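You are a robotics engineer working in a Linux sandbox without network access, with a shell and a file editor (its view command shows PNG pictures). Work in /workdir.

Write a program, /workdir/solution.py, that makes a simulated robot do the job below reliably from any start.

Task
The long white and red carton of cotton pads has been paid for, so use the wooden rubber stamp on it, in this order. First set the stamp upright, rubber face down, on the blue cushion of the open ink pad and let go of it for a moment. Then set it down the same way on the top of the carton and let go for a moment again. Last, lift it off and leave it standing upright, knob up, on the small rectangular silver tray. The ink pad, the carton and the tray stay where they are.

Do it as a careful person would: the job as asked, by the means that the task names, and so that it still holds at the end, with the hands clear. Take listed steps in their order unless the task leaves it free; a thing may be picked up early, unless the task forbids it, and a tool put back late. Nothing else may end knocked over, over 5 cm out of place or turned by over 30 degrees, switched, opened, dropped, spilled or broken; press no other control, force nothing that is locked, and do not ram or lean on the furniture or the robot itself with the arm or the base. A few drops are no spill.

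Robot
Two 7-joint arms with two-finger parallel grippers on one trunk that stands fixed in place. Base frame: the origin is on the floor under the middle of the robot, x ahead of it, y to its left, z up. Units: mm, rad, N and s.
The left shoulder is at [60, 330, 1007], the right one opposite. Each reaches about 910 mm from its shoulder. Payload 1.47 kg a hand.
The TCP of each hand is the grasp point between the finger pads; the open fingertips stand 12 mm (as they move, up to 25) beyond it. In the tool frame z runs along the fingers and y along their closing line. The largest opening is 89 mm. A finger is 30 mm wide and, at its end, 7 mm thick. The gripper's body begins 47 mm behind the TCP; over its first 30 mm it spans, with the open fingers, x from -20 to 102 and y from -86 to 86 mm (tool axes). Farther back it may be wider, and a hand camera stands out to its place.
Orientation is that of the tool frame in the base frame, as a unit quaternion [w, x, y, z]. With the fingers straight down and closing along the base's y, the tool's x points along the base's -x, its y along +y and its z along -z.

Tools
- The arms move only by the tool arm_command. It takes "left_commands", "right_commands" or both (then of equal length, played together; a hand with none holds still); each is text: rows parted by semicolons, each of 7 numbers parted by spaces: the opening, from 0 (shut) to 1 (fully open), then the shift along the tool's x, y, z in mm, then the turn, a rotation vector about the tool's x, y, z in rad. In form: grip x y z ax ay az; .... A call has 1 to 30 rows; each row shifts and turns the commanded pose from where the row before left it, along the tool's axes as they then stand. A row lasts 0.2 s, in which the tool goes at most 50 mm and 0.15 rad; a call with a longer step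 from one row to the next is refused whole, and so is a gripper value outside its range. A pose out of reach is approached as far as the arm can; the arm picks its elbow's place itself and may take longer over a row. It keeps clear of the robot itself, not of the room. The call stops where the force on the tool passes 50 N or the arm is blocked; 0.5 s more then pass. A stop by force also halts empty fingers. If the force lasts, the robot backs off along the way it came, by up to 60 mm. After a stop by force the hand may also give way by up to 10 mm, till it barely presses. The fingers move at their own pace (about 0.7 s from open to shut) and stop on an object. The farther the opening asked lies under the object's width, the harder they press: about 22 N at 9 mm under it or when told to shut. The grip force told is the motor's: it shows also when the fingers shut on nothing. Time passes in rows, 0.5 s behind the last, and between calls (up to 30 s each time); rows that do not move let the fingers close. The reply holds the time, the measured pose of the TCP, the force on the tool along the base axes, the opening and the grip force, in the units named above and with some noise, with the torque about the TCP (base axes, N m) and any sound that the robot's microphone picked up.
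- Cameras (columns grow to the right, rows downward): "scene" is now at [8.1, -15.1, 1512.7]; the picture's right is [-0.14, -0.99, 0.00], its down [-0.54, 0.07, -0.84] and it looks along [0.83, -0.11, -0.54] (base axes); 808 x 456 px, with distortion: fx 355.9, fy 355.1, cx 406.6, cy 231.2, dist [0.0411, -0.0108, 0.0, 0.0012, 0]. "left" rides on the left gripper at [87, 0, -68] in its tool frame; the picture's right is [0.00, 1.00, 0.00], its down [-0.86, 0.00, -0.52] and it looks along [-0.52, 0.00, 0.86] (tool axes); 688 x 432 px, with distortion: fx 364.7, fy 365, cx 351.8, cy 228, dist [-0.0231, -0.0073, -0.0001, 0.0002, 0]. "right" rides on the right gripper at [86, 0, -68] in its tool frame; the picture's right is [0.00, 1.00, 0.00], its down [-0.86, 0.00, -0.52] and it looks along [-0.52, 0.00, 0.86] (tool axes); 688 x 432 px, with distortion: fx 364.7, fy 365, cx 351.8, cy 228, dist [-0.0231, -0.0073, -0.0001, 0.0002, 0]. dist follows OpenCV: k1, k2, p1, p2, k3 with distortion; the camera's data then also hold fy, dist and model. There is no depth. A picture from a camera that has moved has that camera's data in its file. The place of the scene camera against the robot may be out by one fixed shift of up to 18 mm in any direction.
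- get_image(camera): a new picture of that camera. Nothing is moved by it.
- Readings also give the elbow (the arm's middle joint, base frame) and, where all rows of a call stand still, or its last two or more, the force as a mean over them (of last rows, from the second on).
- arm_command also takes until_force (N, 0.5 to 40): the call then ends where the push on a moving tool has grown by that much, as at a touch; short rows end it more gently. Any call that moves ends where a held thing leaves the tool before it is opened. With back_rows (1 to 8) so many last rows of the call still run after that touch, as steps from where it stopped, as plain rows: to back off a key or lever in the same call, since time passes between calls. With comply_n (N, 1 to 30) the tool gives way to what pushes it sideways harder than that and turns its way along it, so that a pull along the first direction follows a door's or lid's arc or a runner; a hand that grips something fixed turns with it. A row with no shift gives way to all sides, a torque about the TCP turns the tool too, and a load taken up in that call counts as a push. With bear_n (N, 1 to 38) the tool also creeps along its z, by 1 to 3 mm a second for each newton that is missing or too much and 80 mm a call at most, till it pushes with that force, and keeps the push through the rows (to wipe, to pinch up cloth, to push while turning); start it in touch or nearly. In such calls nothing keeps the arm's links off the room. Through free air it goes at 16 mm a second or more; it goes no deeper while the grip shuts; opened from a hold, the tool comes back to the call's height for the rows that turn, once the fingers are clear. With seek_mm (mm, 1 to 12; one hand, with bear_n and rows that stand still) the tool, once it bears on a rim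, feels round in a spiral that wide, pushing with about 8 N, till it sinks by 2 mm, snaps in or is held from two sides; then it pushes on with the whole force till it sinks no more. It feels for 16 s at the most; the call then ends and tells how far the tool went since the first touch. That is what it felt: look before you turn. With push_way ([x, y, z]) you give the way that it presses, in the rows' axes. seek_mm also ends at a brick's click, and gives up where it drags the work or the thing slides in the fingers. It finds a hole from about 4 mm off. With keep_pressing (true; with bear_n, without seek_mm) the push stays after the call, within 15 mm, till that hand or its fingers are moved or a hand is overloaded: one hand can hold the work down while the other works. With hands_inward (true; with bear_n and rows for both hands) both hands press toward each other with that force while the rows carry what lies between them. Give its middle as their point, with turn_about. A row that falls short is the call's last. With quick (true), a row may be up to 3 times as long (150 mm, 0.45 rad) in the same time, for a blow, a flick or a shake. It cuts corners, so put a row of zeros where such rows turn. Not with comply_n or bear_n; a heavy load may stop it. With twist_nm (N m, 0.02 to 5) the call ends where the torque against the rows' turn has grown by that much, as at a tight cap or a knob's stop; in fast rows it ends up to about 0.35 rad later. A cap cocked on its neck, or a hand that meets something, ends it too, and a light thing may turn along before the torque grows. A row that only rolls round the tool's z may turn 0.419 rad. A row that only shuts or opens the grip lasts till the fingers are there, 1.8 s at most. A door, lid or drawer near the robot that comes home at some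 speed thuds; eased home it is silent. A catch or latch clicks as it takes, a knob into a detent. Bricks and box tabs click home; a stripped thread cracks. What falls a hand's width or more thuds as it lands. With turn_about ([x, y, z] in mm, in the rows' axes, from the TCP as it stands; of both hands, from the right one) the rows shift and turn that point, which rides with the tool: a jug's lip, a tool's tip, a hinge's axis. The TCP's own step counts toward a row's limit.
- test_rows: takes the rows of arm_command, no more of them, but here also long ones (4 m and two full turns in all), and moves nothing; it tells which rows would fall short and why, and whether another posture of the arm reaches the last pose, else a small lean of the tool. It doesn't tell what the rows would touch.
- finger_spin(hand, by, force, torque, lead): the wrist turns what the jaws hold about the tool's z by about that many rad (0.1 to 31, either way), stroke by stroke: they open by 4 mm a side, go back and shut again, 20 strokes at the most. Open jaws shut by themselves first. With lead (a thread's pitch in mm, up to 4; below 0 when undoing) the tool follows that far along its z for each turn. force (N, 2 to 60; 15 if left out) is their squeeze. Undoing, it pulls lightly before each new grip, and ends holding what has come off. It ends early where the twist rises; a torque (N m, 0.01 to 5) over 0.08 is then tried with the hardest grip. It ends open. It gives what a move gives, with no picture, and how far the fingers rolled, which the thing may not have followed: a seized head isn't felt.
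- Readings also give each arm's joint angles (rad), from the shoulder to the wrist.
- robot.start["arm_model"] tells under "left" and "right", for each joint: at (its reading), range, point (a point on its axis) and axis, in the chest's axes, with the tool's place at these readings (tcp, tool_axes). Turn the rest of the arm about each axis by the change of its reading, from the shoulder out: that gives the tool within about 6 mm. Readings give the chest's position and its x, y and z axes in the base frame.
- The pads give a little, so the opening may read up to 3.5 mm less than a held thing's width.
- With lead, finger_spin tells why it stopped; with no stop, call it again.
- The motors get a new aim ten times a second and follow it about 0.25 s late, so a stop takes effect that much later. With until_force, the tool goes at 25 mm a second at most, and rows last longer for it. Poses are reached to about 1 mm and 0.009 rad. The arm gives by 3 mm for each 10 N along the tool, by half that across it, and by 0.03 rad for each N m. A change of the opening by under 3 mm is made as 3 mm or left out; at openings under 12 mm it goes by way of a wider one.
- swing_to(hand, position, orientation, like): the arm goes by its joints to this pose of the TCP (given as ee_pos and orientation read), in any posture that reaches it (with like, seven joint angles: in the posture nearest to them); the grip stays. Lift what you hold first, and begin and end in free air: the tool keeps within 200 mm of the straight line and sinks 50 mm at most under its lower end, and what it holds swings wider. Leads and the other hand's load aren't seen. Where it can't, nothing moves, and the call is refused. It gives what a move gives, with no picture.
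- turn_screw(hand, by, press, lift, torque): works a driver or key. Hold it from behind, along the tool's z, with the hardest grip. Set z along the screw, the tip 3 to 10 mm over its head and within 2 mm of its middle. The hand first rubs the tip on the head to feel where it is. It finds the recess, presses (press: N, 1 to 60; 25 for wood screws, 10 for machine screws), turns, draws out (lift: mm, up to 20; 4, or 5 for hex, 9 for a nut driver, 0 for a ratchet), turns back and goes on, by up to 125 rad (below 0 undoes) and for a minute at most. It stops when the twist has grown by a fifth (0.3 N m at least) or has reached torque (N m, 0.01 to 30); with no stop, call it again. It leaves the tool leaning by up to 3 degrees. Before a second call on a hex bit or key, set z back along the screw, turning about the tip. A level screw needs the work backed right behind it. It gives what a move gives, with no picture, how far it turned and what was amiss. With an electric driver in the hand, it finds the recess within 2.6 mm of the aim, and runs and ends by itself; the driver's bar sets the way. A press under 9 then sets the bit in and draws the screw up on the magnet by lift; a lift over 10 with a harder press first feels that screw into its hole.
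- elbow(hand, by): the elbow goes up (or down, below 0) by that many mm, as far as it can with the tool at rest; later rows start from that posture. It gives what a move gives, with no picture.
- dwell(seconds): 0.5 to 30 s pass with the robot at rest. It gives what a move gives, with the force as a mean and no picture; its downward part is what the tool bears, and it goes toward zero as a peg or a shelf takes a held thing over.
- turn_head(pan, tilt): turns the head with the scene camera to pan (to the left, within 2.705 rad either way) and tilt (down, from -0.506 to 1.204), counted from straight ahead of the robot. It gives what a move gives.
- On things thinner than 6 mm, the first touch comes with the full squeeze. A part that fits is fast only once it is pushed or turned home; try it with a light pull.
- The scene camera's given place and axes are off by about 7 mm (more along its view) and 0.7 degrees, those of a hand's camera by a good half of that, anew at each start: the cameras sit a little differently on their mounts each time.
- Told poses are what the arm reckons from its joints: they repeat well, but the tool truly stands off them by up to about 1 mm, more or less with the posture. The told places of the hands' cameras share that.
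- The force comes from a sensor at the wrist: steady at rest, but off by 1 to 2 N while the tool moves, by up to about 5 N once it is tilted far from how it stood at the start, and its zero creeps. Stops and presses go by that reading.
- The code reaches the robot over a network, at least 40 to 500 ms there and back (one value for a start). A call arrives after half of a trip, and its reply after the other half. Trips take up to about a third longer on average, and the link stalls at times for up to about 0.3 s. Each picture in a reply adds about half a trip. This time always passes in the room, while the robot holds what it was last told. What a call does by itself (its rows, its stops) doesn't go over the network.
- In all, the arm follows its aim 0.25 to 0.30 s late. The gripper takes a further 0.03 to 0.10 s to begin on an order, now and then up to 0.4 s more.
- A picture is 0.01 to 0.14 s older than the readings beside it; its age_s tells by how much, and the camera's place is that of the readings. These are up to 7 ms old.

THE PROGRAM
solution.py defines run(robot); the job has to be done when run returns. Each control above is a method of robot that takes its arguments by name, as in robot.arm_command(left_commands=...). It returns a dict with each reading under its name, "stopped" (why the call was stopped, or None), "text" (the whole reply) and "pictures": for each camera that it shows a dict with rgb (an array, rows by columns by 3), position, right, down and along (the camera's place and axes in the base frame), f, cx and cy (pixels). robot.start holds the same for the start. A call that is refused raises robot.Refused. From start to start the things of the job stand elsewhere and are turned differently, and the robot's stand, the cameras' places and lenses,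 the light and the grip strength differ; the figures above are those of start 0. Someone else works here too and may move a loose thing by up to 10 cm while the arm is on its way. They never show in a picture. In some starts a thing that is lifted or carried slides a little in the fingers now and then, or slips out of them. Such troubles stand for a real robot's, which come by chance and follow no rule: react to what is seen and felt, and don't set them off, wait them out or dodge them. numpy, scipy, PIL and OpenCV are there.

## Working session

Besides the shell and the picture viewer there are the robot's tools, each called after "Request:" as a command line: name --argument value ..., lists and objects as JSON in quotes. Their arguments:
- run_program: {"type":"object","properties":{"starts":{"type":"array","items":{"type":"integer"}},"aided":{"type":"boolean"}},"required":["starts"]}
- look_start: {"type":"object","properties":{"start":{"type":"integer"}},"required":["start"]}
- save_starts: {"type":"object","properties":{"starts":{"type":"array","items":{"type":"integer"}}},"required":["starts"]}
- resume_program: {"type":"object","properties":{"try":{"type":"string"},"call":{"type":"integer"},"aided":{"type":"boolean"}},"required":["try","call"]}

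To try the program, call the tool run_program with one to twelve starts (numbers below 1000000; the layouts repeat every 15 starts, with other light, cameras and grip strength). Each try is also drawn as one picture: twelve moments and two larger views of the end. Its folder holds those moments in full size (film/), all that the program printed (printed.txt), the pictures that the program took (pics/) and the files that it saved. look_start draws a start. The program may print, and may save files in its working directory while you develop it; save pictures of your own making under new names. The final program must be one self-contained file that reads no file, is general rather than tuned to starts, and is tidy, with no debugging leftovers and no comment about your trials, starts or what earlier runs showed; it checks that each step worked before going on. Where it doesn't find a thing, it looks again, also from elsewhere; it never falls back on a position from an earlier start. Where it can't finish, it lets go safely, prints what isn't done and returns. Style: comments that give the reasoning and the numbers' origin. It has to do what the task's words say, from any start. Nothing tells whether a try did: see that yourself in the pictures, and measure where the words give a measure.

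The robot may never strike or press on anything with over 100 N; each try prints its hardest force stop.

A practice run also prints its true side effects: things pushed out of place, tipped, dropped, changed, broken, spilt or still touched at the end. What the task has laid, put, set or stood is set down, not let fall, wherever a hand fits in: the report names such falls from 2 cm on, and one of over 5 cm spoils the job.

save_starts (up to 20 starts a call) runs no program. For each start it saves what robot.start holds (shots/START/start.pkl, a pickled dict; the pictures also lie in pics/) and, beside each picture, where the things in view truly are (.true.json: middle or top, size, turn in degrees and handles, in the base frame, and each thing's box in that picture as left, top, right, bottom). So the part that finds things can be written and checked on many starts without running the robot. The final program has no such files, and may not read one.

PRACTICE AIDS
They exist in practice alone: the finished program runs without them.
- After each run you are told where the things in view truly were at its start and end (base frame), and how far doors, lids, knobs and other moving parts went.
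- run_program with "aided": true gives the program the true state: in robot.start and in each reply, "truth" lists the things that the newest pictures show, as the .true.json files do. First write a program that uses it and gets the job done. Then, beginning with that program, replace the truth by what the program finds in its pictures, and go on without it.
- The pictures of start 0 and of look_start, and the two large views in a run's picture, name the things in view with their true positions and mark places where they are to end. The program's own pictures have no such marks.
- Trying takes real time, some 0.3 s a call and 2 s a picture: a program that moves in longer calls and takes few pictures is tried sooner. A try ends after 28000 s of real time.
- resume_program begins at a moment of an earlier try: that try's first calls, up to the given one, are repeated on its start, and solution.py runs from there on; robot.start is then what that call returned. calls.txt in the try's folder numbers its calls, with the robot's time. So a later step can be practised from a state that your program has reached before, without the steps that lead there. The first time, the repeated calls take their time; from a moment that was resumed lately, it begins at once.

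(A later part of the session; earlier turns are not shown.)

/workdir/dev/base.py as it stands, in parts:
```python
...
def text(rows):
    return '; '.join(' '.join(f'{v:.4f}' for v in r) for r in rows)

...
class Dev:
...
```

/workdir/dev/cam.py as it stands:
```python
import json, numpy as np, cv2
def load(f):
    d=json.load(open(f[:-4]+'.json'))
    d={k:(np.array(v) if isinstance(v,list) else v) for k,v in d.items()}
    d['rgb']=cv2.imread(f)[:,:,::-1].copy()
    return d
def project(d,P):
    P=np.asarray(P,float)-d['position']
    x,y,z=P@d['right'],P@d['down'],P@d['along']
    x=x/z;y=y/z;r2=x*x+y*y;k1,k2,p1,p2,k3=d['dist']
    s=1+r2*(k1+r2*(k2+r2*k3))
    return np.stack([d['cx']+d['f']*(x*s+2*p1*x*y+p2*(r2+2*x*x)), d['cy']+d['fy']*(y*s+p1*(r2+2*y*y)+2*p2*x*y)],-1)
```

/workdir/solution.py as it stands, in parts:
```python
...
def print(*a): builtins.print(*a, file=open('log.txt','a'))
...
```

```bash
cd /workdir; cat dev/aided2.py; cat runs/007_start9/log.txt | cut -c1-220 | head -80
```

```text
import json, pickle, builtins
def print(*a): builtins.print(*a, file=open('log.txt','a'))
import numpy as np, cv2
from scipy.spatial.transform import Rotation as Rot

def tool_axes(az, tilt):
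    z = np.array([np.sin(tilt)*np.cos(az), np.sin(tilt)*np.sin(az), -np.cos(tilt)])
    x = np.array([np.cos(tilt)*np.cos(az), np.cos(tilt)*np.sin(az), np.sin(tilt)])
    return np.column_stack([x, np.cross(z, x), z])

def pose_of(r, hand):
    w, x, y, z = r[hand+'_orientation']
    return np.array(r[hand+'_ee_pos'], float), Rot.from_quat([x, y, z, w]).as_matrix()

def quat(R):
    x, y, z, w = Rot.from_matrix(R).as_quat()
    return [float(w), float(x), float(y), float(z)]

def rows_between(p0, R0, p1, R1, grip, step=45., turn=0.14, n=None):
    rv = Rot.from_matrix(R0.T @ R1).as_rotvec()
    n = n or max(1, int(np.ceil(max(np.linalg.norm(p1-p0)/step, np.linalg.norm(rv)/turn))))
    rows = []
    R = R0
    dR = Rot.from_rotvec(rv/n).as_matrix()
    for i in range(n):
        rows.append([grip, *(R.T @ (p1-p0)/n), *(rv/n)])
        R = R @ dR
    return rows

def text(rows):
    return '; '.join(' '.join(f'{v:.4f}' for v in r) for r in rows)

class Kin:
    def __init__(self, start, hand):
        m = start['arm_model'][hand]
        C = np.array(start['chest axes']).T
        c = np.array(start['chest position'])
        self.at = np.array(m['at']); self.range = np.array(m['range'])
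        self.point = np.array(m['point']) @ C.T + c
        ax = np.array(m['axis']) @ C.T
        self.axis = ax/np.linalg.norm(ax, axis=1)[:, None]
        self.tcp = C @ np.array(m['tcp']) + c
        self.R = Rot.from_matrix(C @ np.array(m['tool_axes']).T).as_matrix()
    def fk(self, q):
        R, t = np.eye(3), np.zeros(3)
        pts, axs = [], []
        turns = Rot.from_rotvec(self.axis*(np.asarray(q)-self.at)[:, None]).as_matrix()
        for p, a, T in zip(self.point, self.axis, turns):
            pts.append(R @ p + t); axs.append(R @ a)
            t = t + R @ (p - T @ p); R = R @ T
        return R @ self.tcp + t, R @ self.R, np.array(pts), np.array(axs)
    def ik(self, p, R, q0):
        q = np.array(q0, float)
        for it in range(80):
            pp, RR, pts, axs = self.fk(q)
            e = np.r_[(p-pp)/300, Rot.from_matrix(R @ RR.T).as_rotvec()]
            if np.linalg.norm(e) < 1e-3: return q
            J = np.vstack([np.cross(axs, pp-pts).T/300, axs.T])
            dq = J.T @ np.linalg.solve(J @ J.T + 2e-3*np.eye(6), e)
            q = np.clip(q + dq*min(1, 0.3/np.abs(dq).max()), self.range[:, 0]+.05, self.range[:, 1]-.05)
        return None

class Dev:
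    def __init__(self, robot):
        self.robot = robot; self.r = robot.start
        self.K = {h: Kin(robot.start, h) for h in ('left', 'right')}
        self.T = {}; self.note(robot.start); self.grip = {'left': 1., 'right': 1.}; self.n = 0
    def note(self, r):
        for t in r.get('truth', []):
            self.T[t['name'] + (' top' if 'top' in t else '')] = t
    def log(self, r, tag, hand):
        self.r = r; self.note(r)
        extra = [l for l in r['text'].split('\n') if not any(l.startswith(k) for k in ('time_s', 'left_', 'right_', 'chest', 'head', 'left joints', 'right joints'))]
        s = self.T.get('rubber stamp', {})
        print(f"{r['time_s']:6.1f} {tag} {hand} stop={r['stopped']} p={r[hand+'_ee_pos']} F={r[hand+'_ft_force']} w={r[hand+'_grip_width']} g={r[hand+'_finger_force']} q={np.round(r[hand+'_joint angles'],2).tolist()} | {s.get('centre')} {s.get('yaw')} {s.get('tilt')}", extra or '')
    def go(self, hand, p, R=None, grip=None, step=45., tag='go', **kw):
        p0, R0 = pose_of(self.r, hand)
        if grip is not None: self.grip[hand] = grip
        rows = rows_between(p0, R0, np.array(p, float), R0 if R is None else R, self.grip[hand], step)
        for i in range(0, len(rows), 30):
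            r = self.robot.arm_command(**{hand+'_commands': text(rows[i:i+30])}, **kw)
            self.log(r, tag, hand)
            if r['stopped']: break
        return r
    def jaw(self, hand, g):
        self.grip[hand] = g
        self.log(self.robot.arm_command(**{hand+'_commands': text([[g, 0, 0, 0, 0, 0, 0]])}), f'jaw {g:.2f}', hand)
    def swing(self, hand, p, R, seed=(0, -.16, 0, 1.9, 0, .87, 0)):
        q = self.K[hand].ik(np.array(p, float), R, seed)
        r = self.robot.swing_to(hand=hand, position=[float(v) for v in p], orientation=quat(R), like=[float(v) for v in q])
        self.log(r, f'swing {np.round(q,2)}', hand)
    def pic(self, cam):
        r = self.robot.get_image(camera=cam); self.note(r)
        s = self.T.get('rubber stamp', {})
        print('   pic', cam, s.get('centre'), s.get('yaw'), s.get('tilt'), [t['name'] for t in r.get('truth', [])])
        return r
UP = np.array([0, 0, 1.])
def flat(a): return np.array([np.cos(a), np.sin(a), 0])
rad = np.radians

SIZE = {'pad': (96, 58, 14), 'carton': (245, 48, 62), 'tray': (118, 78, 4)}
KEY = {'pad': 'ink pad top', 'carton': 'cotton pad carton', 'tray': 'silver tray top'}
SH = {'left': np.array([60, 330, 1007.]), 'right': np.array([60, -330, 1007.])}
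def wrap(a, per=2*np.pi): return (a+per/2) % per - per/2
def margin(hand, p, R):
    f = p - 247*R[:, 2] - SH[hand]; a = f @ R[:, 2]
    return 649 - np.hypot(a, np.linalg.norm(f - a*R[:, 2]) - 76)
def radial(hand, p): return np.arctan2(p[1]-SH[hand][1], p[0]-SH[hand][0])

class Aided(Dev):
    def __init__(self, robot):
        super().__init__(robot); self.meta = []
    def pic(self, cam, tag=''):
        r = self.robot.get_image(camera=cam); self.note(r)
        keep = [t for t in r['truth'] if t['name'] in ('rubber stamp', 'ink pad', 'cotton pad carton', 'silver tray')]
        self.meta.append(dict(cam=cam, tag=tag, truth=keep, width=self.r[cam+'_grip_width'] if cam != 'scene' else 0, force=self.r.get(cam+'_finger_force'),
                              pos=self.r.get(cam+'_ee_pos'), quat=self.r.get(cam+'_orientation')))
        json.dump(self.meta, open('meta.json', 'w'))
        print('   pic', cam, tag, [(t['name'][:7], t.get('centre', t.get('top')), t['yaw'], t.get('tilt')) for t in keep if t['name'] != 'ink pad' or 'top' in t])
    def target(self, name):
        t = self.T[KEY[name]]
        p = np.array(t['top'] if 'top' in t else np.array(t['centre'])+31*UP)
        return p, rad(t['yaw'])
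    def stamp(self):
        s = self.T['rubber stamp']
        return np.array(s['centre'])+23*UP, rad(s['yaw']), s['tilt']
    def plan(self, name):
        ball, yaw, _ = self.stamp(); top, tyaw = self.target(name); best = None
        for hand in SH:
            for tilt in rad([15, 22, 30, 38, 45, 52]):
                for off in ([-60, -30, 0, 30, 60] if name == 'carton' else [0]):
                    spot = top + off*flat(tyaw) + 62*UP
                    for da in rad(np.arange(-80, 81, 10)):
                        a0 = radial(hand, ball)+da
                        a1 = radial(hand, spot) + wrap(a0+tyaw-yaw-radial(hand, spot), np.pi)
                        R0, R1 = tool_axes(a0, tilt), tool_axes(a1, tilt)
                        m = min(margin(hand, ball+40*UP, R0), margin(hand, spot+40*UP, R1))
                        if m < 15: continue
                        c = da**2 + (a1-radial(hand, spot))**2 + 2*tilt + abs(off)/100 + max(0, 60-m)/30
                        cp, cy = self.target('carton')
                        if name != 'tray':
                            for sy in (-45, 45):
                                d = ball + sy*R0[:, 1] - cp
                                c += max(0, 40-np.hypot(max(abs(d@flat(cy))-122, 0), max(abs(d@flat(cy+np.pi/2))-24, 0)))/10
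                        if best is None or c < best[0]: best = (c, hand, tilt, a0, a1, off, m)
        print('plan', name, best)
        return best
    def park(self, hand):
        p, R = pose_of(self.r, hand); goal = np.array([450, 420 if hand == 'left' else -420, 1150.])
        if np.linalg.norm(p-goal) < 20: return
        if p[2] < 1050: self.go(hand, [p[0]-30, p[1], 1060])
        self.swing(hand, goal, tool_axes(0, rad(15)))
    def above(self, hand, p, R, seed=(0, -.16, 0, 1.9, 0, .87, 0)):
        p0, R0 = pose_of(self.r, hand)
        if p0[2] < p[2]-10: self.go(hand, [p0[0], p0[1], p[2]])
        self.swing(hand, p, R, seed)
    def deliver(self, hand, name, tilt, a1, off, hold):
        R1 = tool_axes(a1, tilt); p0, R0 = pose_of(self.r, hand)
        top, tyaw = self.target(name); tyaw0 = tyaw
        spot = top + off*flat(tyaw) + 62*UP - R1 @ hold
        d = (p0-spot)*[1, 1, 0]; d /= np.linalg.norm(d)
        z = max(p0[2], spot[2]+30)
        if z > p0[2]+5: self.go(hand, [p0[0], p0[1], z], step=20)
        look = spot + 110*d; look[2] = z
        self.go(hand, look, R1, step=30); self.pic(hand, 'see '+name)
        if self.r[hand+'_grip_width'] < 29 or self.r[hand+'_finger_force'] < 8: return False
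        for k in range(3):
            top, tyaw = self.target(name); R1 = tool_axes(a1+wrap(tyaw-tyaw0, np.pi), tilt)
            spot = top + off*flat(tyaw) + 62*UP - R1 @ hold
            self.go(hand, spot+30*UP, R1, step=25); self.pic(hand, 'over '+name)
            if np.linalg.norm(self.target(name)[0]-top) < 3: break
        if self.r[hand+'_grip_width'] < 29 or self.r[hand+'_finger_force'] < 8: return False
        self.go(hand, spot+8*UP, R1, step=5, until_force=3)
        r = self.go(hand, spot-8*UP, R1, step=1, until_force=3)
        if name != 'tray': self.log(self.robot.arm_command(**{hand+'_commands': text([[self.grip[hand], 0, 0, 0, 0, 0, 0]]*8)}, bear_n=6, push_way=[float(v) for v in R1.T @ -UP]), 'bear', hand)
        self.jaw(hand, .7); self.log(self.robot.dwell(seconds=1), 'dwell', hand)
        p, R = pose_of(self.r, hand)
        self.go(hand, p - 70*R[:, 2] + 10*UP, R, step=20); self.pic(hand, 'set '+name)
        return True
    def leg(self, name):
        ball, yaw, lean = self.stamp()
        if lean > 10:
            print('FALLEN'); hand = 'left' if ball[1] > 0 else 'right'; self.park('left' if hand == 'right' else 'right')
            c = ball*[1, 1, 0]
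            for dp, az in (([-60, 50, 1010], 0), ([-40, -50, 1010], 0), ([-20, 0, 900], .5), ([-20, 0, 900], -.6)):
                self.go(hand, c+dp, tool_axes(radial(hand, c)+az, rad(20)), grip=.7); self.pic(hand, 'fallen')
            return None
        pl = self.plan(name)
        if pl is None or (pl[2] > rad(46) and name == 'tray' and ball[2] > 900): return self.handover(name)
        _, hand, tilt, a0, a1, off, m = pl
        self.park('left' if hand == 'right' else 'right')
        R0 = tool_axes(a0, tilt)
        self.above(hand, ball - 70*R0[:, 2] + 90*UP, R0); self.pic(hand, 'high')
        if np.linalg.norm(self.stamp()[0]-ball) > 5: print('MOVED'); return False
        self.go(hand, ball - 70*R0[:, 2], R0, grip=.7); self.pic(hand, 'look')
        if np.linalg.norm(self.stamp()[0]-ball) > 5: print('MOVED'); return False
        self.go(hand, ball, R0, step=15); self.jaw(hand, 28/89)
        self.go(hand, ball+30*UP, R0, step=10); self.pic(hand, 'held')
        if self.r[hand+'_grip_width'] < 29 or self.r[hand+'_finger_force'] < 8: print('EMPTY'); return False
        return self.deliver(hand, name, tilt, a1, off, np.zeros(3))
    def handover(self, name):
        ball, yaw, _ = self.stamp(); foot = ball-62*UP
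        A, B = 'right', 'left'; self.park(B)
        az = radial(A, ball)+rad(25); R = tool_axes(az, rad(88))
        p = foot + 34*UP - 12*R[:, 2]
        self.above(A, p - 70*R[:, 2] + 110*UP, R, (radial(A, ball)-.2, .11, .07, 2.5, 2.2, 1.14, -2.6))
        self.go(A, p - 60*R[:, 2] + 30*UP, R, grip=.7); self.pic(A, 'neck look')
        self.go(A, p - 50*R[:, 2], R); self.go(A, p, R, step=15); self.jaw(A, 0)
        self.go(A, p + 25*UP, R, step=10); self.pic(A, 'neck held')
        R = tool_axes(rad(70), rad(88)); axis = np.array([650, 60, p[2]+25])
        self.go(A, axis - 12*R[:, 2], R, step=30); self.pic(A, 'neck shown')
        if self.r[A+'_grip_width'] < 12: print('LOST'); return False
        ball, yaw, _ = self.stamp(); R2 = tool_axes(rad(-80), rad(45))
        self.above(B, ball - 150*R2[:, 2] + 30*UP, R2)
        self.go(B, ball - 70*R2[:, 2], R2, grip=.6); self.pic(B, 'offered')
        ball, yaw, _ = self.stamp(); hold = np.array([-7, 0, 16.])
        self.go(B, ball - R2 @ hold, R2, step=8); self.jaw(B, 28/89); self.jaw(A, .6)
        self.go(A, axis - 110*R[:, 2], R, step=15); self.pic(A, 'given'); self.park(A)
        top, tyaw = self.target(name); self.pic(B, 'held')
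        a1 = radial(B, top) + wrap(rad(-80)+tyaw-yaw-radial(B, top), np.pi)
        return self.deliver(B, name, rad(45), a1, 0, hold)

def run(robot):
    d = Aided(robot)
    R = tool_axes(0, rad(31))
    d.swing('left', [540, 260, 1150], R); d.swing('right', [540, -440, 1150], R)
    d.pic('left', 'survey'); d.pic('right', 'survey')
    d.go('left', [650, 170, 1150]); d.go('right', [650, -350, 1150])
    d.pic('left', 'survey'); d.pic('right', 'survey')
    for name in ('pad', 'carton', 'tray'):
        for k in range(4):
            ok = d.leg(name)
            if ok is None: break
            if ok: break
            for h in SH:
                if d.r[h+'_finger_force'] > 5 or d.r[h+'_grip_width'] < 40:
                    d.jaw(h, .7); p, Rr = pose_of(d.r, h); d.go(h, p+120*UP); d.pic(h, 'lost')
        if not ok: break
    d.park('left'); d.park('right')
   3.8 swing [ 0.05 -0.37  0.1   2.09 -0.06  0.88  0.19] left stop=None p=[540.0, 259.6, 1150.0] F=[-0.4, -0.2, -0.2] w=88.8 g=0.1 q=[0.07, -0.37, 0.09, 2.09, -0.06, 0.88, 0.19] | [697.0, -170.0, 839.0] -108.0 0 
   7.1 swing [-0.08 -0.34 -0.16  2.06  0.1   0.89 -0.29] right stop=None p=[540.3, -440.7, 1149.6] F=[-0.1, 0.2, 0.1] w=88.8 g=0.0 q=[-0.08, -0.34, -0.17, 2.06, 0.1, 0.89, -0.3] | [697.0, -170.0, 839.0] -108.0 0 
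   pic left survey [('rubber ', [697.0, -170.0, 839.0], -108.0, 0), ('ink pad', [518.0, -113.0, 814.0], -81.0, None), ('cotton ', [682.0, -460.0, 831.0], -108.0, 0), ('silver ', [628.0, 391.0, 804.0], 76.0, None)]
   pic right survey [('rubber ', [697.0, -170.0, 839.0], -108.0, 0), ('ink pad', [518.0, -113.0, 814.0], -81.0, None), ('cotton ', [682.0, -460.0, 831.0], -108.0, 0), ('silver ', [628.0, 391.0, 804.0], 76.0, None)]
   9.8 go left stop=None p=[649.6, 171.4, 1150.4] F=[-0.5, -0.2, -0.4] w=88.8 g=0.1 q=[0.1, 0.07, 0.22, 1.64, -0.22, 0.92, 0.4] | [697.0, -170.0, 839.0] -108.0 0 
  11.3 go right stop=None p=[650.0, -350.8, 1150.2] F=[-0.2, -0.1, 0.8] w=88.8 g=0.1 q=[-0.01, -0.02, -0.04, 1.75, 0.03, 0.87, -0.06] | [697.0, -170.0, 839.0] -108.0 0 
   pic left survey [('rubber ', [697.0, -170.0, 839.0], -108.0, 0), ('ink pad', [518.0, -113.0, 814.0], -81.0, None), ('cotton ', [682.0, -460.0, 831.0], -108.0, 0), ('silver ', [628.0, 391.0, 804.0], 76.0, None)]
   pic right survey [('rubber ', [697.0, -170.0, 839.0], -108.0, 0), ('ink pad', [518.0, -113.0, 814.0], -81.0, None), ('cotton ', [682.0, -460.0, 831.0], -108.0, 0), ('silver ', [628.0, 391.0, 804.0], 76.0, None)]
plan pad (np.float64(0.5641255005130393), 'right', np.float64(0.2617993877991494), np.float64(0.07155356613005917), np.float64(0.5427924641685282), 0, np.float64(116.1735550680761))
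  13.5 swing [-0.09 -0.45 -0.13  2.02 -0.    1.31 -0.21] left stop=None p=[449.4, 421.0, 1150.6] F=[-0.5, -0.5, -0.2] w=88.8 g=0.1 q=[-0.1, -0.45, -0.13, 2.02, 0.0, 1.31, -0.21] | [697.0, -170.0, 839.0] -108.0 0 
  14.8 swing [ 0.12  0.36  0.18  1.5  -0.14  1.03  0.27] right stop=None p=[679.1, -170.8, 1019.1] F=[0.0, 0.5, 0.0] w=88.8 g=0.1 q=[0.13, 0.36, 0.17, 1.5, -0.14, 1.02, 0.26] | [697.0, -170.0, 839.0] -108.0 0 
   pic right high [('rubber ', [697.0, -170.0, 839.0], -108.0, 0), ('ink pad', [518.0, -113.0, 814.0], -81.0, None), ('cotton ', [682.0, -460.0, 831.0], -108.0, 0), ('silver ', [628.0, 391.0, 804.0], 76.0, None)]
  16.3 go right stop=None p=[678.0, -171.8, 929.5] F=[-0.1, -0.3, -0.1] w=62.0 g=0.0 q=[0.13, 0.42, 0.16, 1.67, -0.16, 0.8, 0.29] | [697.0, -170.0, 839.0] -108.0 0 
   pic right look [('rubber ', [697.0, -170.0, 839.0], -108.0, 0), ('ink pad', [518.0, -113.0, 814.0], -81.0, None), ('cotton ', [682.0, -460.0, 831.0], -108.0, 0), ('silver ', [628.0, 391.0, 804.0], 76.0, None)]
  18.2 go right stop=None p=[697.9, -169.8, 862.9] F=[-0.3, -0.2, 0.3] w=62.0 g=0.1 q=[0.15, 0.57, 0.13, 1.65, -0.19, 0.68, 0.31] | [697.0, -170.0, 839.0] -108.0 0 
  23.9 jaw 0.31 right stop=None p=[697.6, -170.0, 862.5] F=[0.0, 0.0, 0.3] w=30.8 g=3.9 q=[0.15, 0.57, 0.13, 1.65, -0.19, 0.68, 0.31] | [697.0, -170.0, 839.0] -108.0 0 
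  25.1 go right stop=None p=[696.7, -170.3, 891.8] F=[0.2, -0.1, -0.6] w=30.8 g=4.4 q=[0.14, 0.53, 0.14, 1.63, -0.18, 0.74, 0.3] | [696.0, -171.0, 868.0] -108.0 0 
   pic right held [('rubber ', [696.0, -171.0, 868.0], -108.0, 0), ('ink pad', [518.0, -113.0, 814.0], -81.0, None), ('cotton ', [682.0, -460.0, 831.0], -108.0, 0), ('silver ', [628.0, 391.0, 804.0], 76.0, None)]
EMPTY
  26.6 jaw 0.70 right stop=None p=[697.0, -170.2, 892.2] F=[0.0, 0.1, 0.1] w=62.0 g=0.1 q=[0.14, 0.52, 0.14, 1.63, -0.17, 0.73, 0.3] | [697.0, -169.0, 839.0] -111.0 0 
  27.9 go right stop=None p=[696.9, -169.6, 1010.2] F=[0.1, -0.2, -0.7] w=62.0 g=0.1 q=[0.14, 0.43, 0.16, 1.43, -0.13, 1.03, 0.26] | [697.0, -169.0, 839.0] -111.0 0 
   pic right lost [('rubber ', [697.0, -169.0, 839.0], -111.0, 0), ('ink pad', [518.0, -113.0, 814.0], -81.0, None), ('cotton ', [682.0, -460.0, 831.0], -108.0, 0), ('silver ', [628.0, 391.0, 804.0], 76.0, None)]
plan pad (np.float64(0.5778259500431353), 'right', np.float64(0.2617993877991494), np.float64(0.07302971150458676), np.float64(0.5966284871028857), 0, np.float64(115.93495095022195))
  29.2 swing [ 0.12  0.36  0.18  1.5  -0.14  1.03  0.27] right stop=None p=[679.0, -170.0, 1019.9] F=[0.4, 0.4, 0.5] w=62.0 g=0.1 q=[0.14, 0.37, 0.16, 1.5, -0.13, 1.03, 0.26] | [697.0, -169.0, 839.0] -111.0 0 
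   pic right high [('rubber ', [697.0, -169.0, 839.0], -111.0, 0), ('ink pad', [518.0, -113.0, 814.0], -81.0, None), ('cotton ', [682.0, -460.0, 831.0], -108.0, 0), ('silver ', [628.0, 391.0, 804.0], 76.0, None)]
  30.7 go right stop=None p=[679.2, -170.6, 929.4] F=[-0.1, 0.0, 0.3] w=62.0 g=0.0 q=[0.14, 0.43, 0.15, 1.67, -0.16, 0.8, 0.29] | [697.0, -169.0, 839.0] -111.0 0 
   pic right look [('rubber ', [697.0, -169.0, 839.0], -111.0, 0), ('ink pad', [518.0, -113.0, 814.0], -81.0, None), ('cotton ', [682.0, -460.0, 831.0], -108.0, 0), ('silver ', [628.0, 391.0, 804.0], 76.0, None)]
  32.6 go right stop=None p=[696.4, -168.4, 862.3] F=[0.3, 0.3, 0.4] w=62.0 g=0.1 q=[0.15, 0.57, 0.13, 1.65, -0.18, 0.68, 0.3] | [697.0, -169.0, 839.0] -111.0 0 
  38.2 jaw 0.31 right stop=None p=[696.7, -169.1, 861.8] F=[0.1, -0.2, 0.0] w=30.8 g=4.0 q=[0.15, 0.57, 0.13, 1.65, -0.18, 0.68, 0.3] | [697.0, -170.0, 839.0] -111.0 0 
  40.0 go right stop=stopped in row 4 (right hand): the held thing left the tool; the commanded pose is now the measured one p=[697.0, -168.5, 892.7] F=[0.0, 0.3, 0.0] w=27.6 g=0.0 q=[0.15, 0.52, 0.14, 1.63, -0.17, 0.73,
   pic right held [('rubber ', [697.0, -167.0, 841.0], -112.0, 4), ('ink pad', [518.0, -113.0, 814.0], -81.0, None), ('cotton ', [682.0, -460.0, 831.0], -108.0, 0), ('silver ', [628.0, 391.0, 804.0], 76.0, None)]
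EMPTY
  41.7 jaw 0.70 right stop=None p=[697.0, -168.5, 892.7] F=[-0.2, -0.1, -0.2] w=62.4 g=0.2 q=[0.15, 0.52, 0.14, 1.63, -0.17, 0.73, 0.3] | [697.0, -164.0, 839.0] -111.0 0 
  43.7 go right stop=None p=[697.3, -168.6, 1012.2] F=[0.1, -0.2, 0.0] w=62.4 g=0.2 q=[0.15, 0.43, 0.15, 1.43, -0.13, 1.03, 0.26] | [697.0, -164.0, 839.0] -111.0 0 
   pic right lost [('rubber ', [697.0, -164.0, 839.0], -111.0, 0), ('ink pad', [518.0, -113.0, 814.0], -81.0, None), ('cotton ', [682.0, -460.0, 831.0], -108.0, 0), ('silver ', [628.0, 391.0, 804.0], 76.0, None)]
plan pad (np.float64(0.5801506898628456), 'right', np.float64(0.2617993877991494), np.float64(0.08039382536815706), np.float64(0.603992600966456), 0, np.float64(114.72092514590963))
  44.9 swing [ 0.13  0.37  0.18  1.49 -0.14  1.03  0.27] right stop=None p=[678.4, -165.7, 1018.1] F=[-0.2, -0.6, -0.5] w=62.4 g=0.1 q=[0.15, 0.37, 0.16, 1.5, -0.13, 1.03, 0.26] | [697.0, -164.0, 839.0] -111.0 0 
   pic right high [('rubber ', [697.0, -164.0, 839.0], -111.0, 0), ('ink pad', [518.0, -113.0, 814.0], -81.0, None), ('cotton ', [682.0, -460.0, 831.0], -108.0, 0), ('silver ', [628.0, 391.0, 804.0], 76.0, None)]
  46.2 go right stop=None p=[679.9, -165.5, 931.6] F=[0.0, 0.1, 0.5] w=62.4 g=0.0 q=[0.15, 0.43, 0.14, 1.66, -0.15, 0.8, 0.29] | [697.0, -164.0, 839.0] -111.0 0 
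   pic right look [('rubber ', [697.0, -164.0, 839.0], -111.0, 0), ('ink pad', [518.0, -113.0, 814.0], -81.0, None), ('cotton ', [682.0, -460.0, 831.0], -108.0, 0), ('silver ', [628.0, 391.0, 804.0], 76.0, None)]
  48.9 go right stop=None p=[696.6, -163.4, 861.9] F=[-0.1, 0.0, 0.0] w=62.4 g=0.0 q=[0.17, 0.57, 0.12, 1.65, -0.18, 0.67, 0.31] | [697.0, -164.0, 839.0] -111.0 0 
  54.6 jaw 0.31 right stop=None p=[696.7, -163.3, 862.1] F=[0.0, 0.0, 0.4] w=30.8 g=4.5 q=[0.16, 0.57, 0.12, 1.65, -0.18, 0.67, 0.3] | [697.0, -164.0, 839.0] -111.0 0 
  55.9 go right stop=None p=[696.7, -164.0, 891.6] F=[-0.1, -0.3, -0.5] w=30.8 g=5.2 q=[0.16, 0.53, 0.13, 1.62, -0.17, 0.74, 0.29] | [697.0, -164.0, 869.0] -111.0 0 
   pic right held [('rubber ', [697.0, -165.0, 869.0], -111.0, 0), ('ink pad', [518.0, -113.0, 814.0], -81.0, None), ('cotton ', [682.0, -460.0, 831.0], -108.0, 0), ('silver ', [628.0, 391.0, 804.0], 76.0, None)]
EMPTY
  57.2 jaw 0.70 right stop=None p=[696.9, -164.2, 891.6] F=[-0.1, -0.2, 0.1] w=62.0 g=0.0 q=[0.16, 0.53, 0.13, 1.62, -0.17, 0.74, 0.29] | [698.0, -165.0, 839.0] -113.0 0 
  58.6 go right stop=None p=[697.2, -164.4, 1011.9] F=[-0.3, -0.3, 0.4] w=62.0 g=0.0 q=[0.16, 0.44, 0.14, 1.41, -0.13, 1.04, 0.25] | [698.0, -165.0, 839.0] -113.0 0 
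   pic right lost [('rubber ', [698.0, -165.0, 839.0], -113.0, 0), ('ink pad', [518.0, -113.0, 814.0], -81.0, None), ('cotton ', [682.0, -460.0, 831.0], -108.0, 0), ('silver ', [628.0, 391.0, 804.0], 76.0, None)]
plan pad (np.float64(0.5919218986373741), 'right', np.float64(0.2617993877991494), np.float64(0.07854272696516931), np.float64(0.6370480876033549), 0, np.float64(114.02096523698765))
  60.0 swing [ 0.13  0.37  0.18  1.49 -0.14  1.03  0.27] right stop=None p=[679.7, -166.3, 1019.7] F=[-0.1, 0.0, 0.0] w=62.0 g=0.0 q=[0.15, 0.37, 0.15, 1.49, -0.12, 1.03, 0.26] | [698.0, -165.0, 839.0] -113.0 0 
   pic right high [('rubber ', [698.0, -165.0, 839.0], -113.0, 0), ('ink pad', [518.0, -113.0, 814.0], -81.0, None), ('cotton ', [682.0, -460.0, 831.0], -108.0, 0), ('silver ', [628.0, 391.0, 804.0], 76.0, None)]
  61.5 go right stop=None p=[680.1, -166.8, 930.3] F=[-0.1, -0.1, 0.4] w=62.0 g=0.1 q=[0.16, 0.43, 0.13, 1.66, -0.14, 0.8, 0.28] | [698.0, -165.0, 839.0] -113.0 0 
   pic right look [('rubber ', [698.0, -165.0, 839.0], -113.0, 0), ('ink pad', [518.0, -113.0, 814.0], -81.0, None), ('cotton ', [682.0, -460.0, 831.0], -108.0, 0), ('silver ', [628.0, 391.0, 804.0], 76.0, None)]
  63.6 go right stop=None p=[698.1, -164.3, 861.7] F=[-0.6, 0.4, 0.2] w=62.0 g=0.1 q=[0.15, 0.58, 0.14, 1.64, -0.2, 0.68, 0.32] | [698.0, -165.0, 839.0] -113.0 0 
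  69.3 jaw 0.31 right stop=None p=[697.4, -165.1, 860.9] F=[0.0, 0.1, 0.2] w=30.8 g=4.6 q=[0.15, 0.58, 0.14, 1.64, -0.2, 0.68, 0.32] | [698.0, -166.0, 839.0] -113.0 0 
  70.9 go right stop=stopped in row 4 (right hand): the held thing left the tool; the commanded pose is now the measured one p=[698.5, -165.0, 892.7] F=[-0.1, 0.0, 0.2] w=28.0 g=0.0 q=[0.14, 0.54, 0.15, 1.61, -0.18, 0.75
   pic right held [('rubber ', [699.0, -166.0, 839.0], -113.0, 0), ('ink pad', [518.0, -113.0, 814.0], -81.0, None), ('cotton ', [682.0, -460.0, 831.0], -108.0, 0), ('silver ', [628.0, 391.0, 804.0], 76.0, None)]
EMPTY
  72.4 jaw 0.70 right stop=None p=[698.4, -165.1, 892.4] F=[0.0, 0.1, 0.1] w=62.0 g=0.2 q=[0.14, 0.54, 0.15, 1.61, -0.18, 0.75, 0.3] | [699.0, -166.0, 839.0] -113.0 0 
  73.9 go right stop=None p=[698.5, -165.0, 1013.4] F=[0.3, -0.2, 0.5] w=62.0 g=0.0 q=[0.14, 0.45, 0.16, 1.4, -0.15, 1.05, 0.26] | [699.0, -166.0, 839.0] -113.0 0 
   pic right lost [('rubber ', [699.0, -166.0, 839.0], -113.0, 0), ('ink pad', [518.0, -113.0, 814.0], -81.0, None), ('cotton ', [682.0, -460.0, 831.0], -108.0, 0), ('silver ', [628.0, 391.0, 804.0], 76.0, None)]
  75.2 go right stop=None p=[668.0, -165.2, 1059.1] F=[-0.1, 0.0, -0.1] w=62.0 g=0.1 q=[0.14, 0.33, 0.17, 1.44, -0.13, 1.13, 0.26] | [699.0, -166.0, 839.0] -113.0 0 
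  76.9 swing [-0.09 -0.45 -0.13  2.02 -0.    1.31 -0.21] right stop=None p=[449.0, -420.4, 1150.1] F=[-0.2, -0.2, 0.1] w=62.0 g=0.1 q=[-0.08, -0.46, -0.13, 2.03, -0.0, 1.31, -0.21] | [699.0, -166.0, 839.0] -113.0 0 
```

```bash
cd /workdir; for d in runs/007_*; do echo $d; grep -B1 "jaw 0.31\|jaw 0.00" $d/log.txt | grep -v "^--" | awk '{print $1,$2,$3}' | paste - - | head -3 | tr '\n' '|'; echo; grep "jaw 0.31\|jaw 0.00" $d/log.txt | grep -o "w=[0-9.]* g=[0-9.]*" | tr '\n' ';'; echo; grep -c "left the tool" $d/log.txt; done; for d in runs/005_*; do echo $d;  grep "jaw 0.[0-4]" $d/printed.txt | grep -o "jaw 0...\|w=[0-9.]* g=[0-9.]*" | tr '\n' ';'; echo; grep -c "left the tool" $d/printed.txt; done; cat runs/007_start9/calls.txt | head -30
```

```text
runs/007_start10
18.6 go right	20.0 jaw 0.31|43.8 go right	45.2 jaw 0.31|75.8 go right	77.0 jaw 0.00|
w=30.8 g=18.0;w=30.4 g=16.8;w=22.8 g=27.8;w=31.2 g=17.6;
0
runs/007_start11
20.9 go right	22.4 jaw 0.31|46.8 go right	48.1 jaw 0.31|76.4 go right	77.5 jaw 0.31|
w=30.8 g=18.0;w=31.3 g=17.8;w=30.8 g=17.7;
0
runs/007_start12
16.2 go right	17.6 jaw 0.31|41.4 go right	42.4 jaw 0.31|70.1 go right	71.3 jaw 0.00|
w=30.8 g=18.4;w=30.8 g=19.6;w=23.5 g=25.0;w=31.3 g=17.8;
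0
runs/007_start13
18.5 go right	19.9 jaw 0.31|44.6 go right	46.0 jaw 0.31|70.6 go right	72.0 jaw 0.31|
w=30.8 g=18.4;w=30.8 g=18.3;w=30.5 g=18.2;
0
runs/007_start14
18.2 go right	19.6 jaw 0.31|42.4 go right	43.8 jaw 0.31|67.9 go right	69.3 jaw 0.31|
w=30.8 g=18.1;w=30.8 g=18.2;w=30.4 g=17.1;
0
runs/007_start20
24.6 go right	26.0 jaw 0.31|
w=30.7 g=17.7;
1
runs/007_start21
21.5 go right	23.0 jaw 0.31|
w=30.8 g=17.9;
1
runs/007_start22
24.1 go left	26.3 jaw 0.31|56.9 go left	58.6 jaw 0.31|93.3 go left	95.4 jaw 0.31|
w=31.2 g=16.6;w=30.8 g=18.4;w=30.8 g=16.7;
0
runs/007_start23
20.3 go right	21.7 jaw 0.31|48.9 go right	50.4 jaw 0.31|79.9 go right	81.5 jaw 0.31|
w=30.7 g=18.1;w=30.3 g=17.3;w=30.7 g=17.5;
0
runs/007_start9
18.2 go right	23.9 jaw 0.31|32.6 go right	38.2 jaw 0.31|48.9 go right	54.6 jaw 0.31|
w=30.8 g=3.9;w=30.8 g=4.0;w=30.8 g=4.5;w=30.8 g=4.6;
2
runs/005_start0
jaw 0.20;w=30.8 g=22.3;jaw 0.20;w=31.2 g=21.9;jaw 0.00;w=23.2 g=22.3;jaw 0.20;w=31.2 g=21.9;
0
runs/005_start1
jaw 0.20;w=30.4 g=27.6;jaw 0.20;w=31.2 g=27.6;jaw 0.20;w=30.8 g=27.9;
0
runs/005_start2
jaw 0.20;w=30.7 g=28.4;jaw 0.20;w=30.4 g=28.3;jaw 0.20;w=30.4 g=27.7;
0
runs/005_start3
jaw 0.20;w=30.8 g=27.9;jaw 0.20;w=30.8 g=28.0;jaw 0.20;w=31.1 g=27.8;jaw 0.00;w=23.2 g=28.0;jaw 0.20;w=30.4 g=27.9;
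1
runs/005_start4
jaw 0.20;w=30.5 g=26.0;jaw 0.20;w=31.2 g=26.7;
1
runs/005_start5
jaw 0.20;w=30.8 g=23.0;
1
runs/005_start7
jaw 0.20;w=31.2 g=26.1;
1
runs/005_start8
jaw 0.20;w=30.4 g=27.9;jaw 0.20;w=30.8 g=28.1;jaw 0.20;w=30.4 g=27.6;
1
1 3.8 s swing_to
2 7.1 s swing_to
3 7.2 s get_image
4 7.5 s get_image
5 9.8 s arm_command
6 11.3 s arm_command
7 11.4 s get_image
8 11.7 s get_image
9 13.5 s swing_to
10 14.8 s swing_to
11 15.0 s get_image
12 16.3 s arm_command
13 16.4 s get_image
14 18.2 s arm_command
15 23.9 s arm_command
16 25.1 s arm_command
17 25.3 s get_image
18 26.6 s arm_command
19 27.9 s arm_command
20 28.1 s get_image
21 29.2 s swing_to
22 29.3 s get_image
23 30.7 s arm_command
24 30.8 s get_image
25 32.6 s arm_command
26 38.2 s arm_command
27 40.0 s arm_command
28 40.1 s get_image
29 41.7 s arm_command
30 43.7 s arm_command
```

```bash
cd /workdir; cp solution.py dev/sol_backup_aided2.py; cat dev/base.py > solution.py; cat >> solution.py <<'EOF'

def run(robot):
    d = Dev(robot) if 'arm_model' in robot.start else None
    for g in (28/89, .7, .2, .7, 0, .7, 26/89):
        r = robot.arm_command(right_commands=text([[g,0,0,0,0,0,0]]))
        print(g, r['time_s'], r['right_grip_width'], r['right_finger_force'], r['stopped'], [k for k in r if not k.startswith(('left','right','chest','head'))])
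    print(r['text'])
    r = robot.dwell(seconds=1); print(r['right_grip_width'], r['right_finger_force'])
    r = robot.arm_command(right_commands=text([[.7,0,0,0,0,0,0]]))
EOF
```

```text
(no output)
```

Request:
resume_program --try "007_start9" --call 14 --aided true

```text
start 9: the program ran to its end; ended at 36 s after 9 calls; force stops 0; side effects: none; picture: runs/008_start9/film.png
truly, at the start (base frame, mm): rubber stamp middle [697.0, -170.0, 839.0], turned -108.0 degrees; ink pad top [518.0, -113.0, 814.0], turned -81.0 degrees; cotton pad carton middle [682.0, -460.0, 831.0], turned -108.0 degrees; silver tray top [628.0, 391.0, 804.0], turned 76.0 degrees; ink pad middle [554.0, -107.0, 808.0], turned -81.0 degrees
truly, at the end (base frame, mm): rubber stamp middle [697.0, -170.0, 839.0], turned -108.0 degrees; ink pad top [518.0, -113.0, 814.0], turned -81.0 degrees; cotton pad carton middle [682.0, -460.0, 831.0], turned -108.0 degrees; silver tray top [628.0, 391.0, 804.0], turned 76.0 degrees; polishing cloth middle [868.0, -140.0, 813.0], its own corners [[930.0, -155.0, 811.0], [912.0, -94.0, 815.0], [799.0, -107.0, 811.0], [821.0, -189.0, 811.0]], 46% lying open; ink pad middle [554.0, -107.0, 808.0], turned -81.0 degrees; rouge cloth middle [874.0, -135.0, 813.0], its own corners [[939.0, -148.0, 813.0], [920.0, -94.0, 813.0], [811.0, -123.0, 814.0], [825.0, -178.0, 813.0]], 100% lying open; silver chain spool middle [981.0, -132.0, 829.0], turned -90.0 degrees; gold chain spool middle [974.0, -51.0, 834.0], turned -90.0 degrees; silver display tray middle [628.0, 391.0, 804.0], turned 76.0 degrees; punch case lid middle [1075.0, -36.0, 857.0], turned to -0.0 degrees (shut 0.0, open 105.0); letter punch case middle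 [1074.0, -37.0, 824.0], turned -79.0 degrees; spray bottle trigger middle [815.0, 611.0, 1025.0], turned to -0.0 degrees (shut 0.0, open 20.0)
truly, parts that move: spray bottle trigger turns from 0 (shut) to 20 (open) degrees: -0 at the start, -0 to -0 on the way, -0 at the end; punch case lid turns from 0 (shut) to 105 (open) degrees: -0 at the start, -0 to -0 on the way, -0 at the end
0.3146067415730337 23.9 30.8 4.8 None ['stopped', 'text', 'time_s', 'truth', 'pictures']
0.7 25.1 62.0 0.0 None ['stopped', 'text', 'time_s', 'truth', 'pictures']
0.2 26.9 30.4 20.6 None ['stopped', 'text', 'time_s', 'truth', 'pictures']
0.7 28.0 62.4 0.0 None ['stopped', 'text', 'time_s', 'truth', 'pictures']
0 29.8 30.4 20.4 None ['stopped', 'text', 'time_s', 'truth', 'pictures']
0.7 31.1 62.4 0.0 None ['stopped', 'text', 'time_s', 'truth', 'pictures']
0.29213483146067415 32.8 30.8 20.4 None ['stopped', 'text', 'time_s', 'truth', 'pictures']
time_s: 32.8
left_ee_pos: [449.8, 420.9, 1150.7]
left_orientation: [0.0, 0.991, 0.002, 0.131]
left_ft_force: [-0.5, -0.4, -0.3]
left_mean force: [-0.51, -0.43, -0.39]
left_ft_torque: [0.07, -0.08, 0.01]
left_grip_width: 88.8
left_finger_force: 0.1
left_joint angles: [-0.096, -0.449, -0.126, 2.019, 0.0, 1.311, -0.213]
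left_elbow: [-20.0, 329.0, 1293.9]
right_ee_pos: [697.7, -170.1, 862.3]
right_orientation: [-0.002, 0.991, 0.035, 0.131]
right_ft_force: [0.0, -0.3, 0.3]
right_mean force: [0.08, -0.16, 0.18]
right_ft_torque: [0.05, 0.02, 0.01]
right_grip_width: 30.8
right_finger_force: 20.4
right_joint angles: [0.148, 0.569, 0.131, 1.649, -0.194, 0.675, 0.314]
right_elbow: [259.1, -293.0, 1226.0]
right joints allow a turn about the tool's z of: [3.316, -3.84]
chest position: [0.1, 0.1, 1006.9]
chest axes: [[1.0, 0.0, 0.0], [0.0, 1.0, 0.0], [0.0, 0.0, 1.0]]
head pan, tilt: [-0.152, 0.897]
30.8 20.2
```

```bash
cd /workdir; cat dev/mont.py; python dev/mont.py pics/m.png 2 1 $(ls runs/005_start0/pics/*.png | sed -n 4,7p) $(ls runs/007_start11/pics/*.png | sed -n 4,5p); ls runs/005_start0/pics | head -20
```

```text
import cv2, glob, numpy as np, sys, os
# usage: mont.py out cols scale files...
out,cols,sc=sys.argv[1],int(sys.argv[2]),float(sys.argv[3])
ims=[]
for f in sys.argv[4:]:
    im=cv2.resize(cv2.imread(f),(int(688*sc),int(432*sc)),interpolation=cv2.INTER_AREA)
    cv2.putText(im,'/'.join(f.split('/')[-3::2])[:-4],(3,12),0,.42,(0,255,0),1); ims.append(im)
while len(ims)%cols: ims.append(np.zeros_like(ims[0]))
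cv2.imwrite(out,np.vstack([np.hstack(ims[i:i+cols]) for i in range(0,len(ims),cols)]))
000_left.json
000_left.png
000_right.json
000_right.png
000_scene.json
000_scene.png
004_left.json
004_left.png
005_right.json
005_right.png
008_left.json
008_left.png
009_right.json
009_right.png
013_right.json
013_right.png
015_right.json
015_right.png
020_right.json
020_right.png
```

View /workdir/pics/m.png

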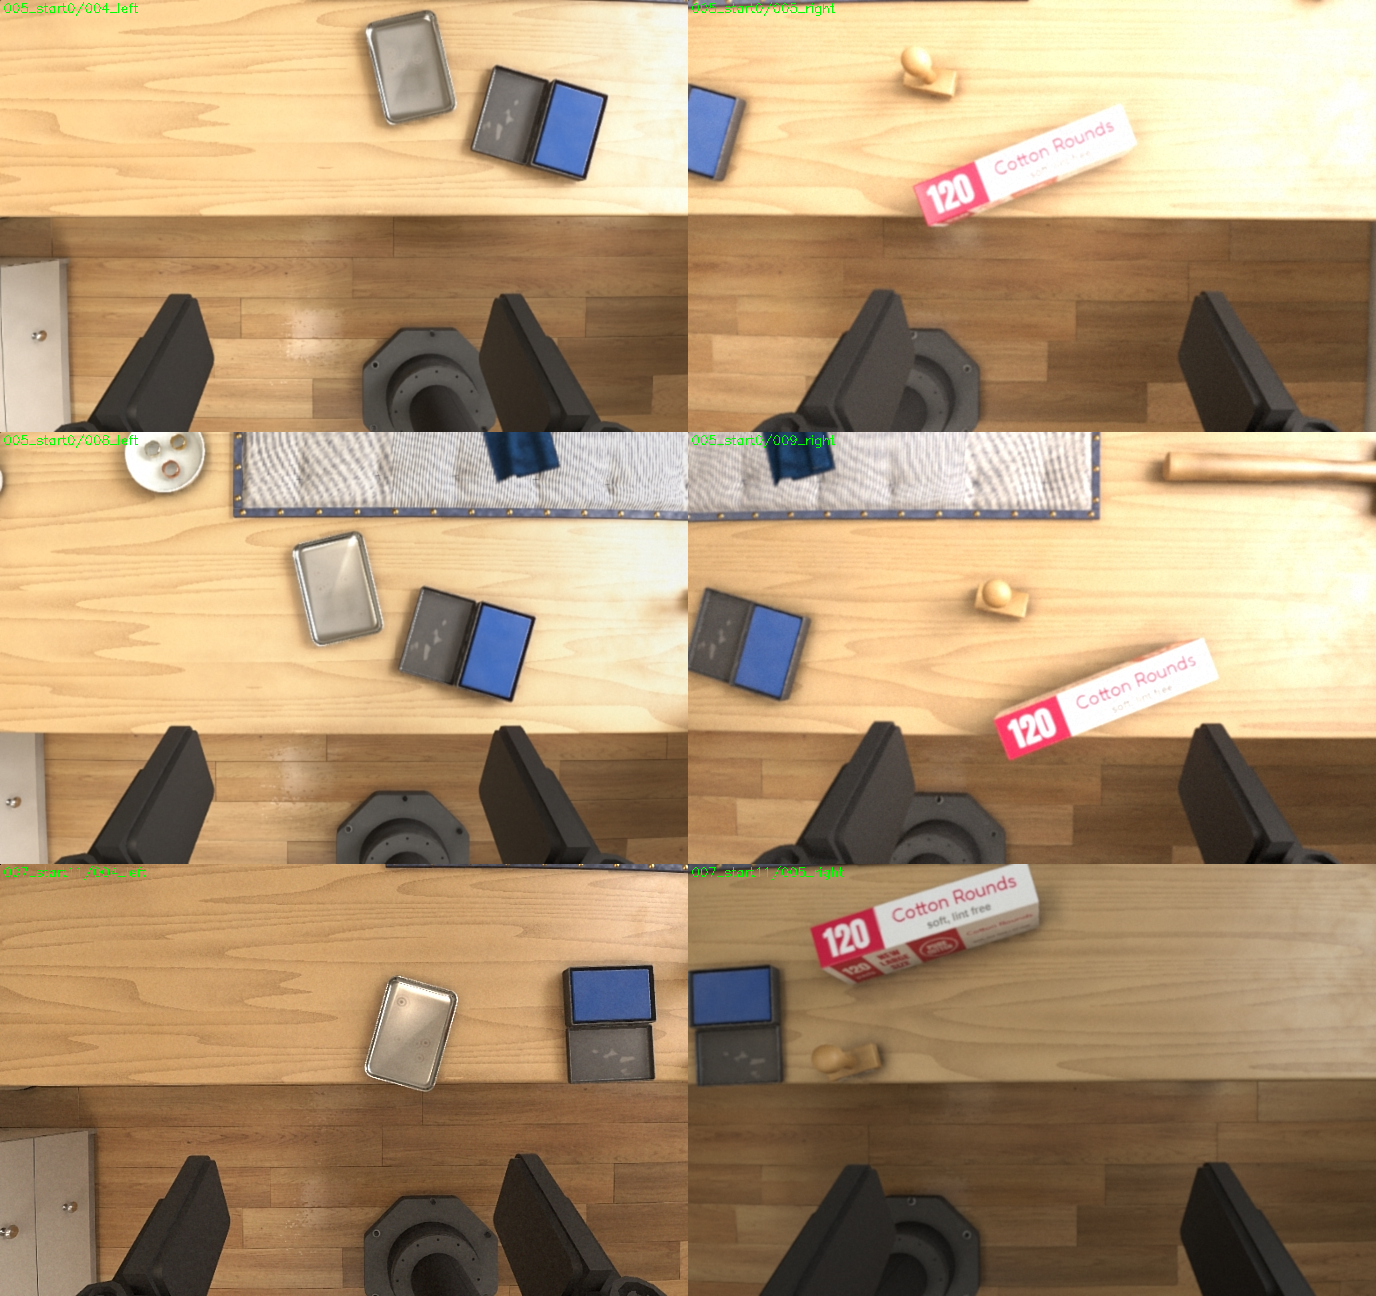

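```bash
cd /workdir; cat > dev/data.py <<'EOF'
import json, glob, numpy as np, cv2, sys
sys.path.insert(0,'/workdir/dev')
from cam import load
def items(pattern='runs/00[57]_start*', tags=None):
    for d in sorted(glob.glob('/workdir/'+pattern)):
        try: meta=json.load(open(d+'/meta.json'))
        except FileNotFoundError: continue
        files=sorted(glob.glob(d+'/pics/*.png'))[3:]
        for f,m in zip(files,meta):
            if tags and not any(m['tag'].startswith(t) for t in tags): continue
            m=dict(m); m['file']=f; m['run']=d.split('/')[-1]
            T={}
            for t in m['truth']:
                k={'rubber stamp':'stamp','ink pad':'pad','cotton pad carton':'carton','silver tray':'tray'}[t['name']]
                if k=='pad' and 'top' not in t: k='case'
                T[k]=t
            m['T']=T
            yield m
EOF
python - <<'EOF'
import sys; sys.path.insert(0,'dev')
from data import *
import subprocess
fs=[m['file'] for m in items('runs/007_start10')][4:]
print([m['tag'] for m in items('runs/007_start10')][4:])
subprocess.run(['python','dev/mont.py','pics/m.png','4','.55']+fs)
EOF
```

```text
['high', 'look', 'held', 'see pad', 'over pad', 'set pad', 'high', 'look', 'held', 'see carton', 'over carton', 'set carton', 'neck look', 'neck held', 'neck shown', 'offered', 'given', 'held', 'see tray', 'over tray', 'set tray']
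```

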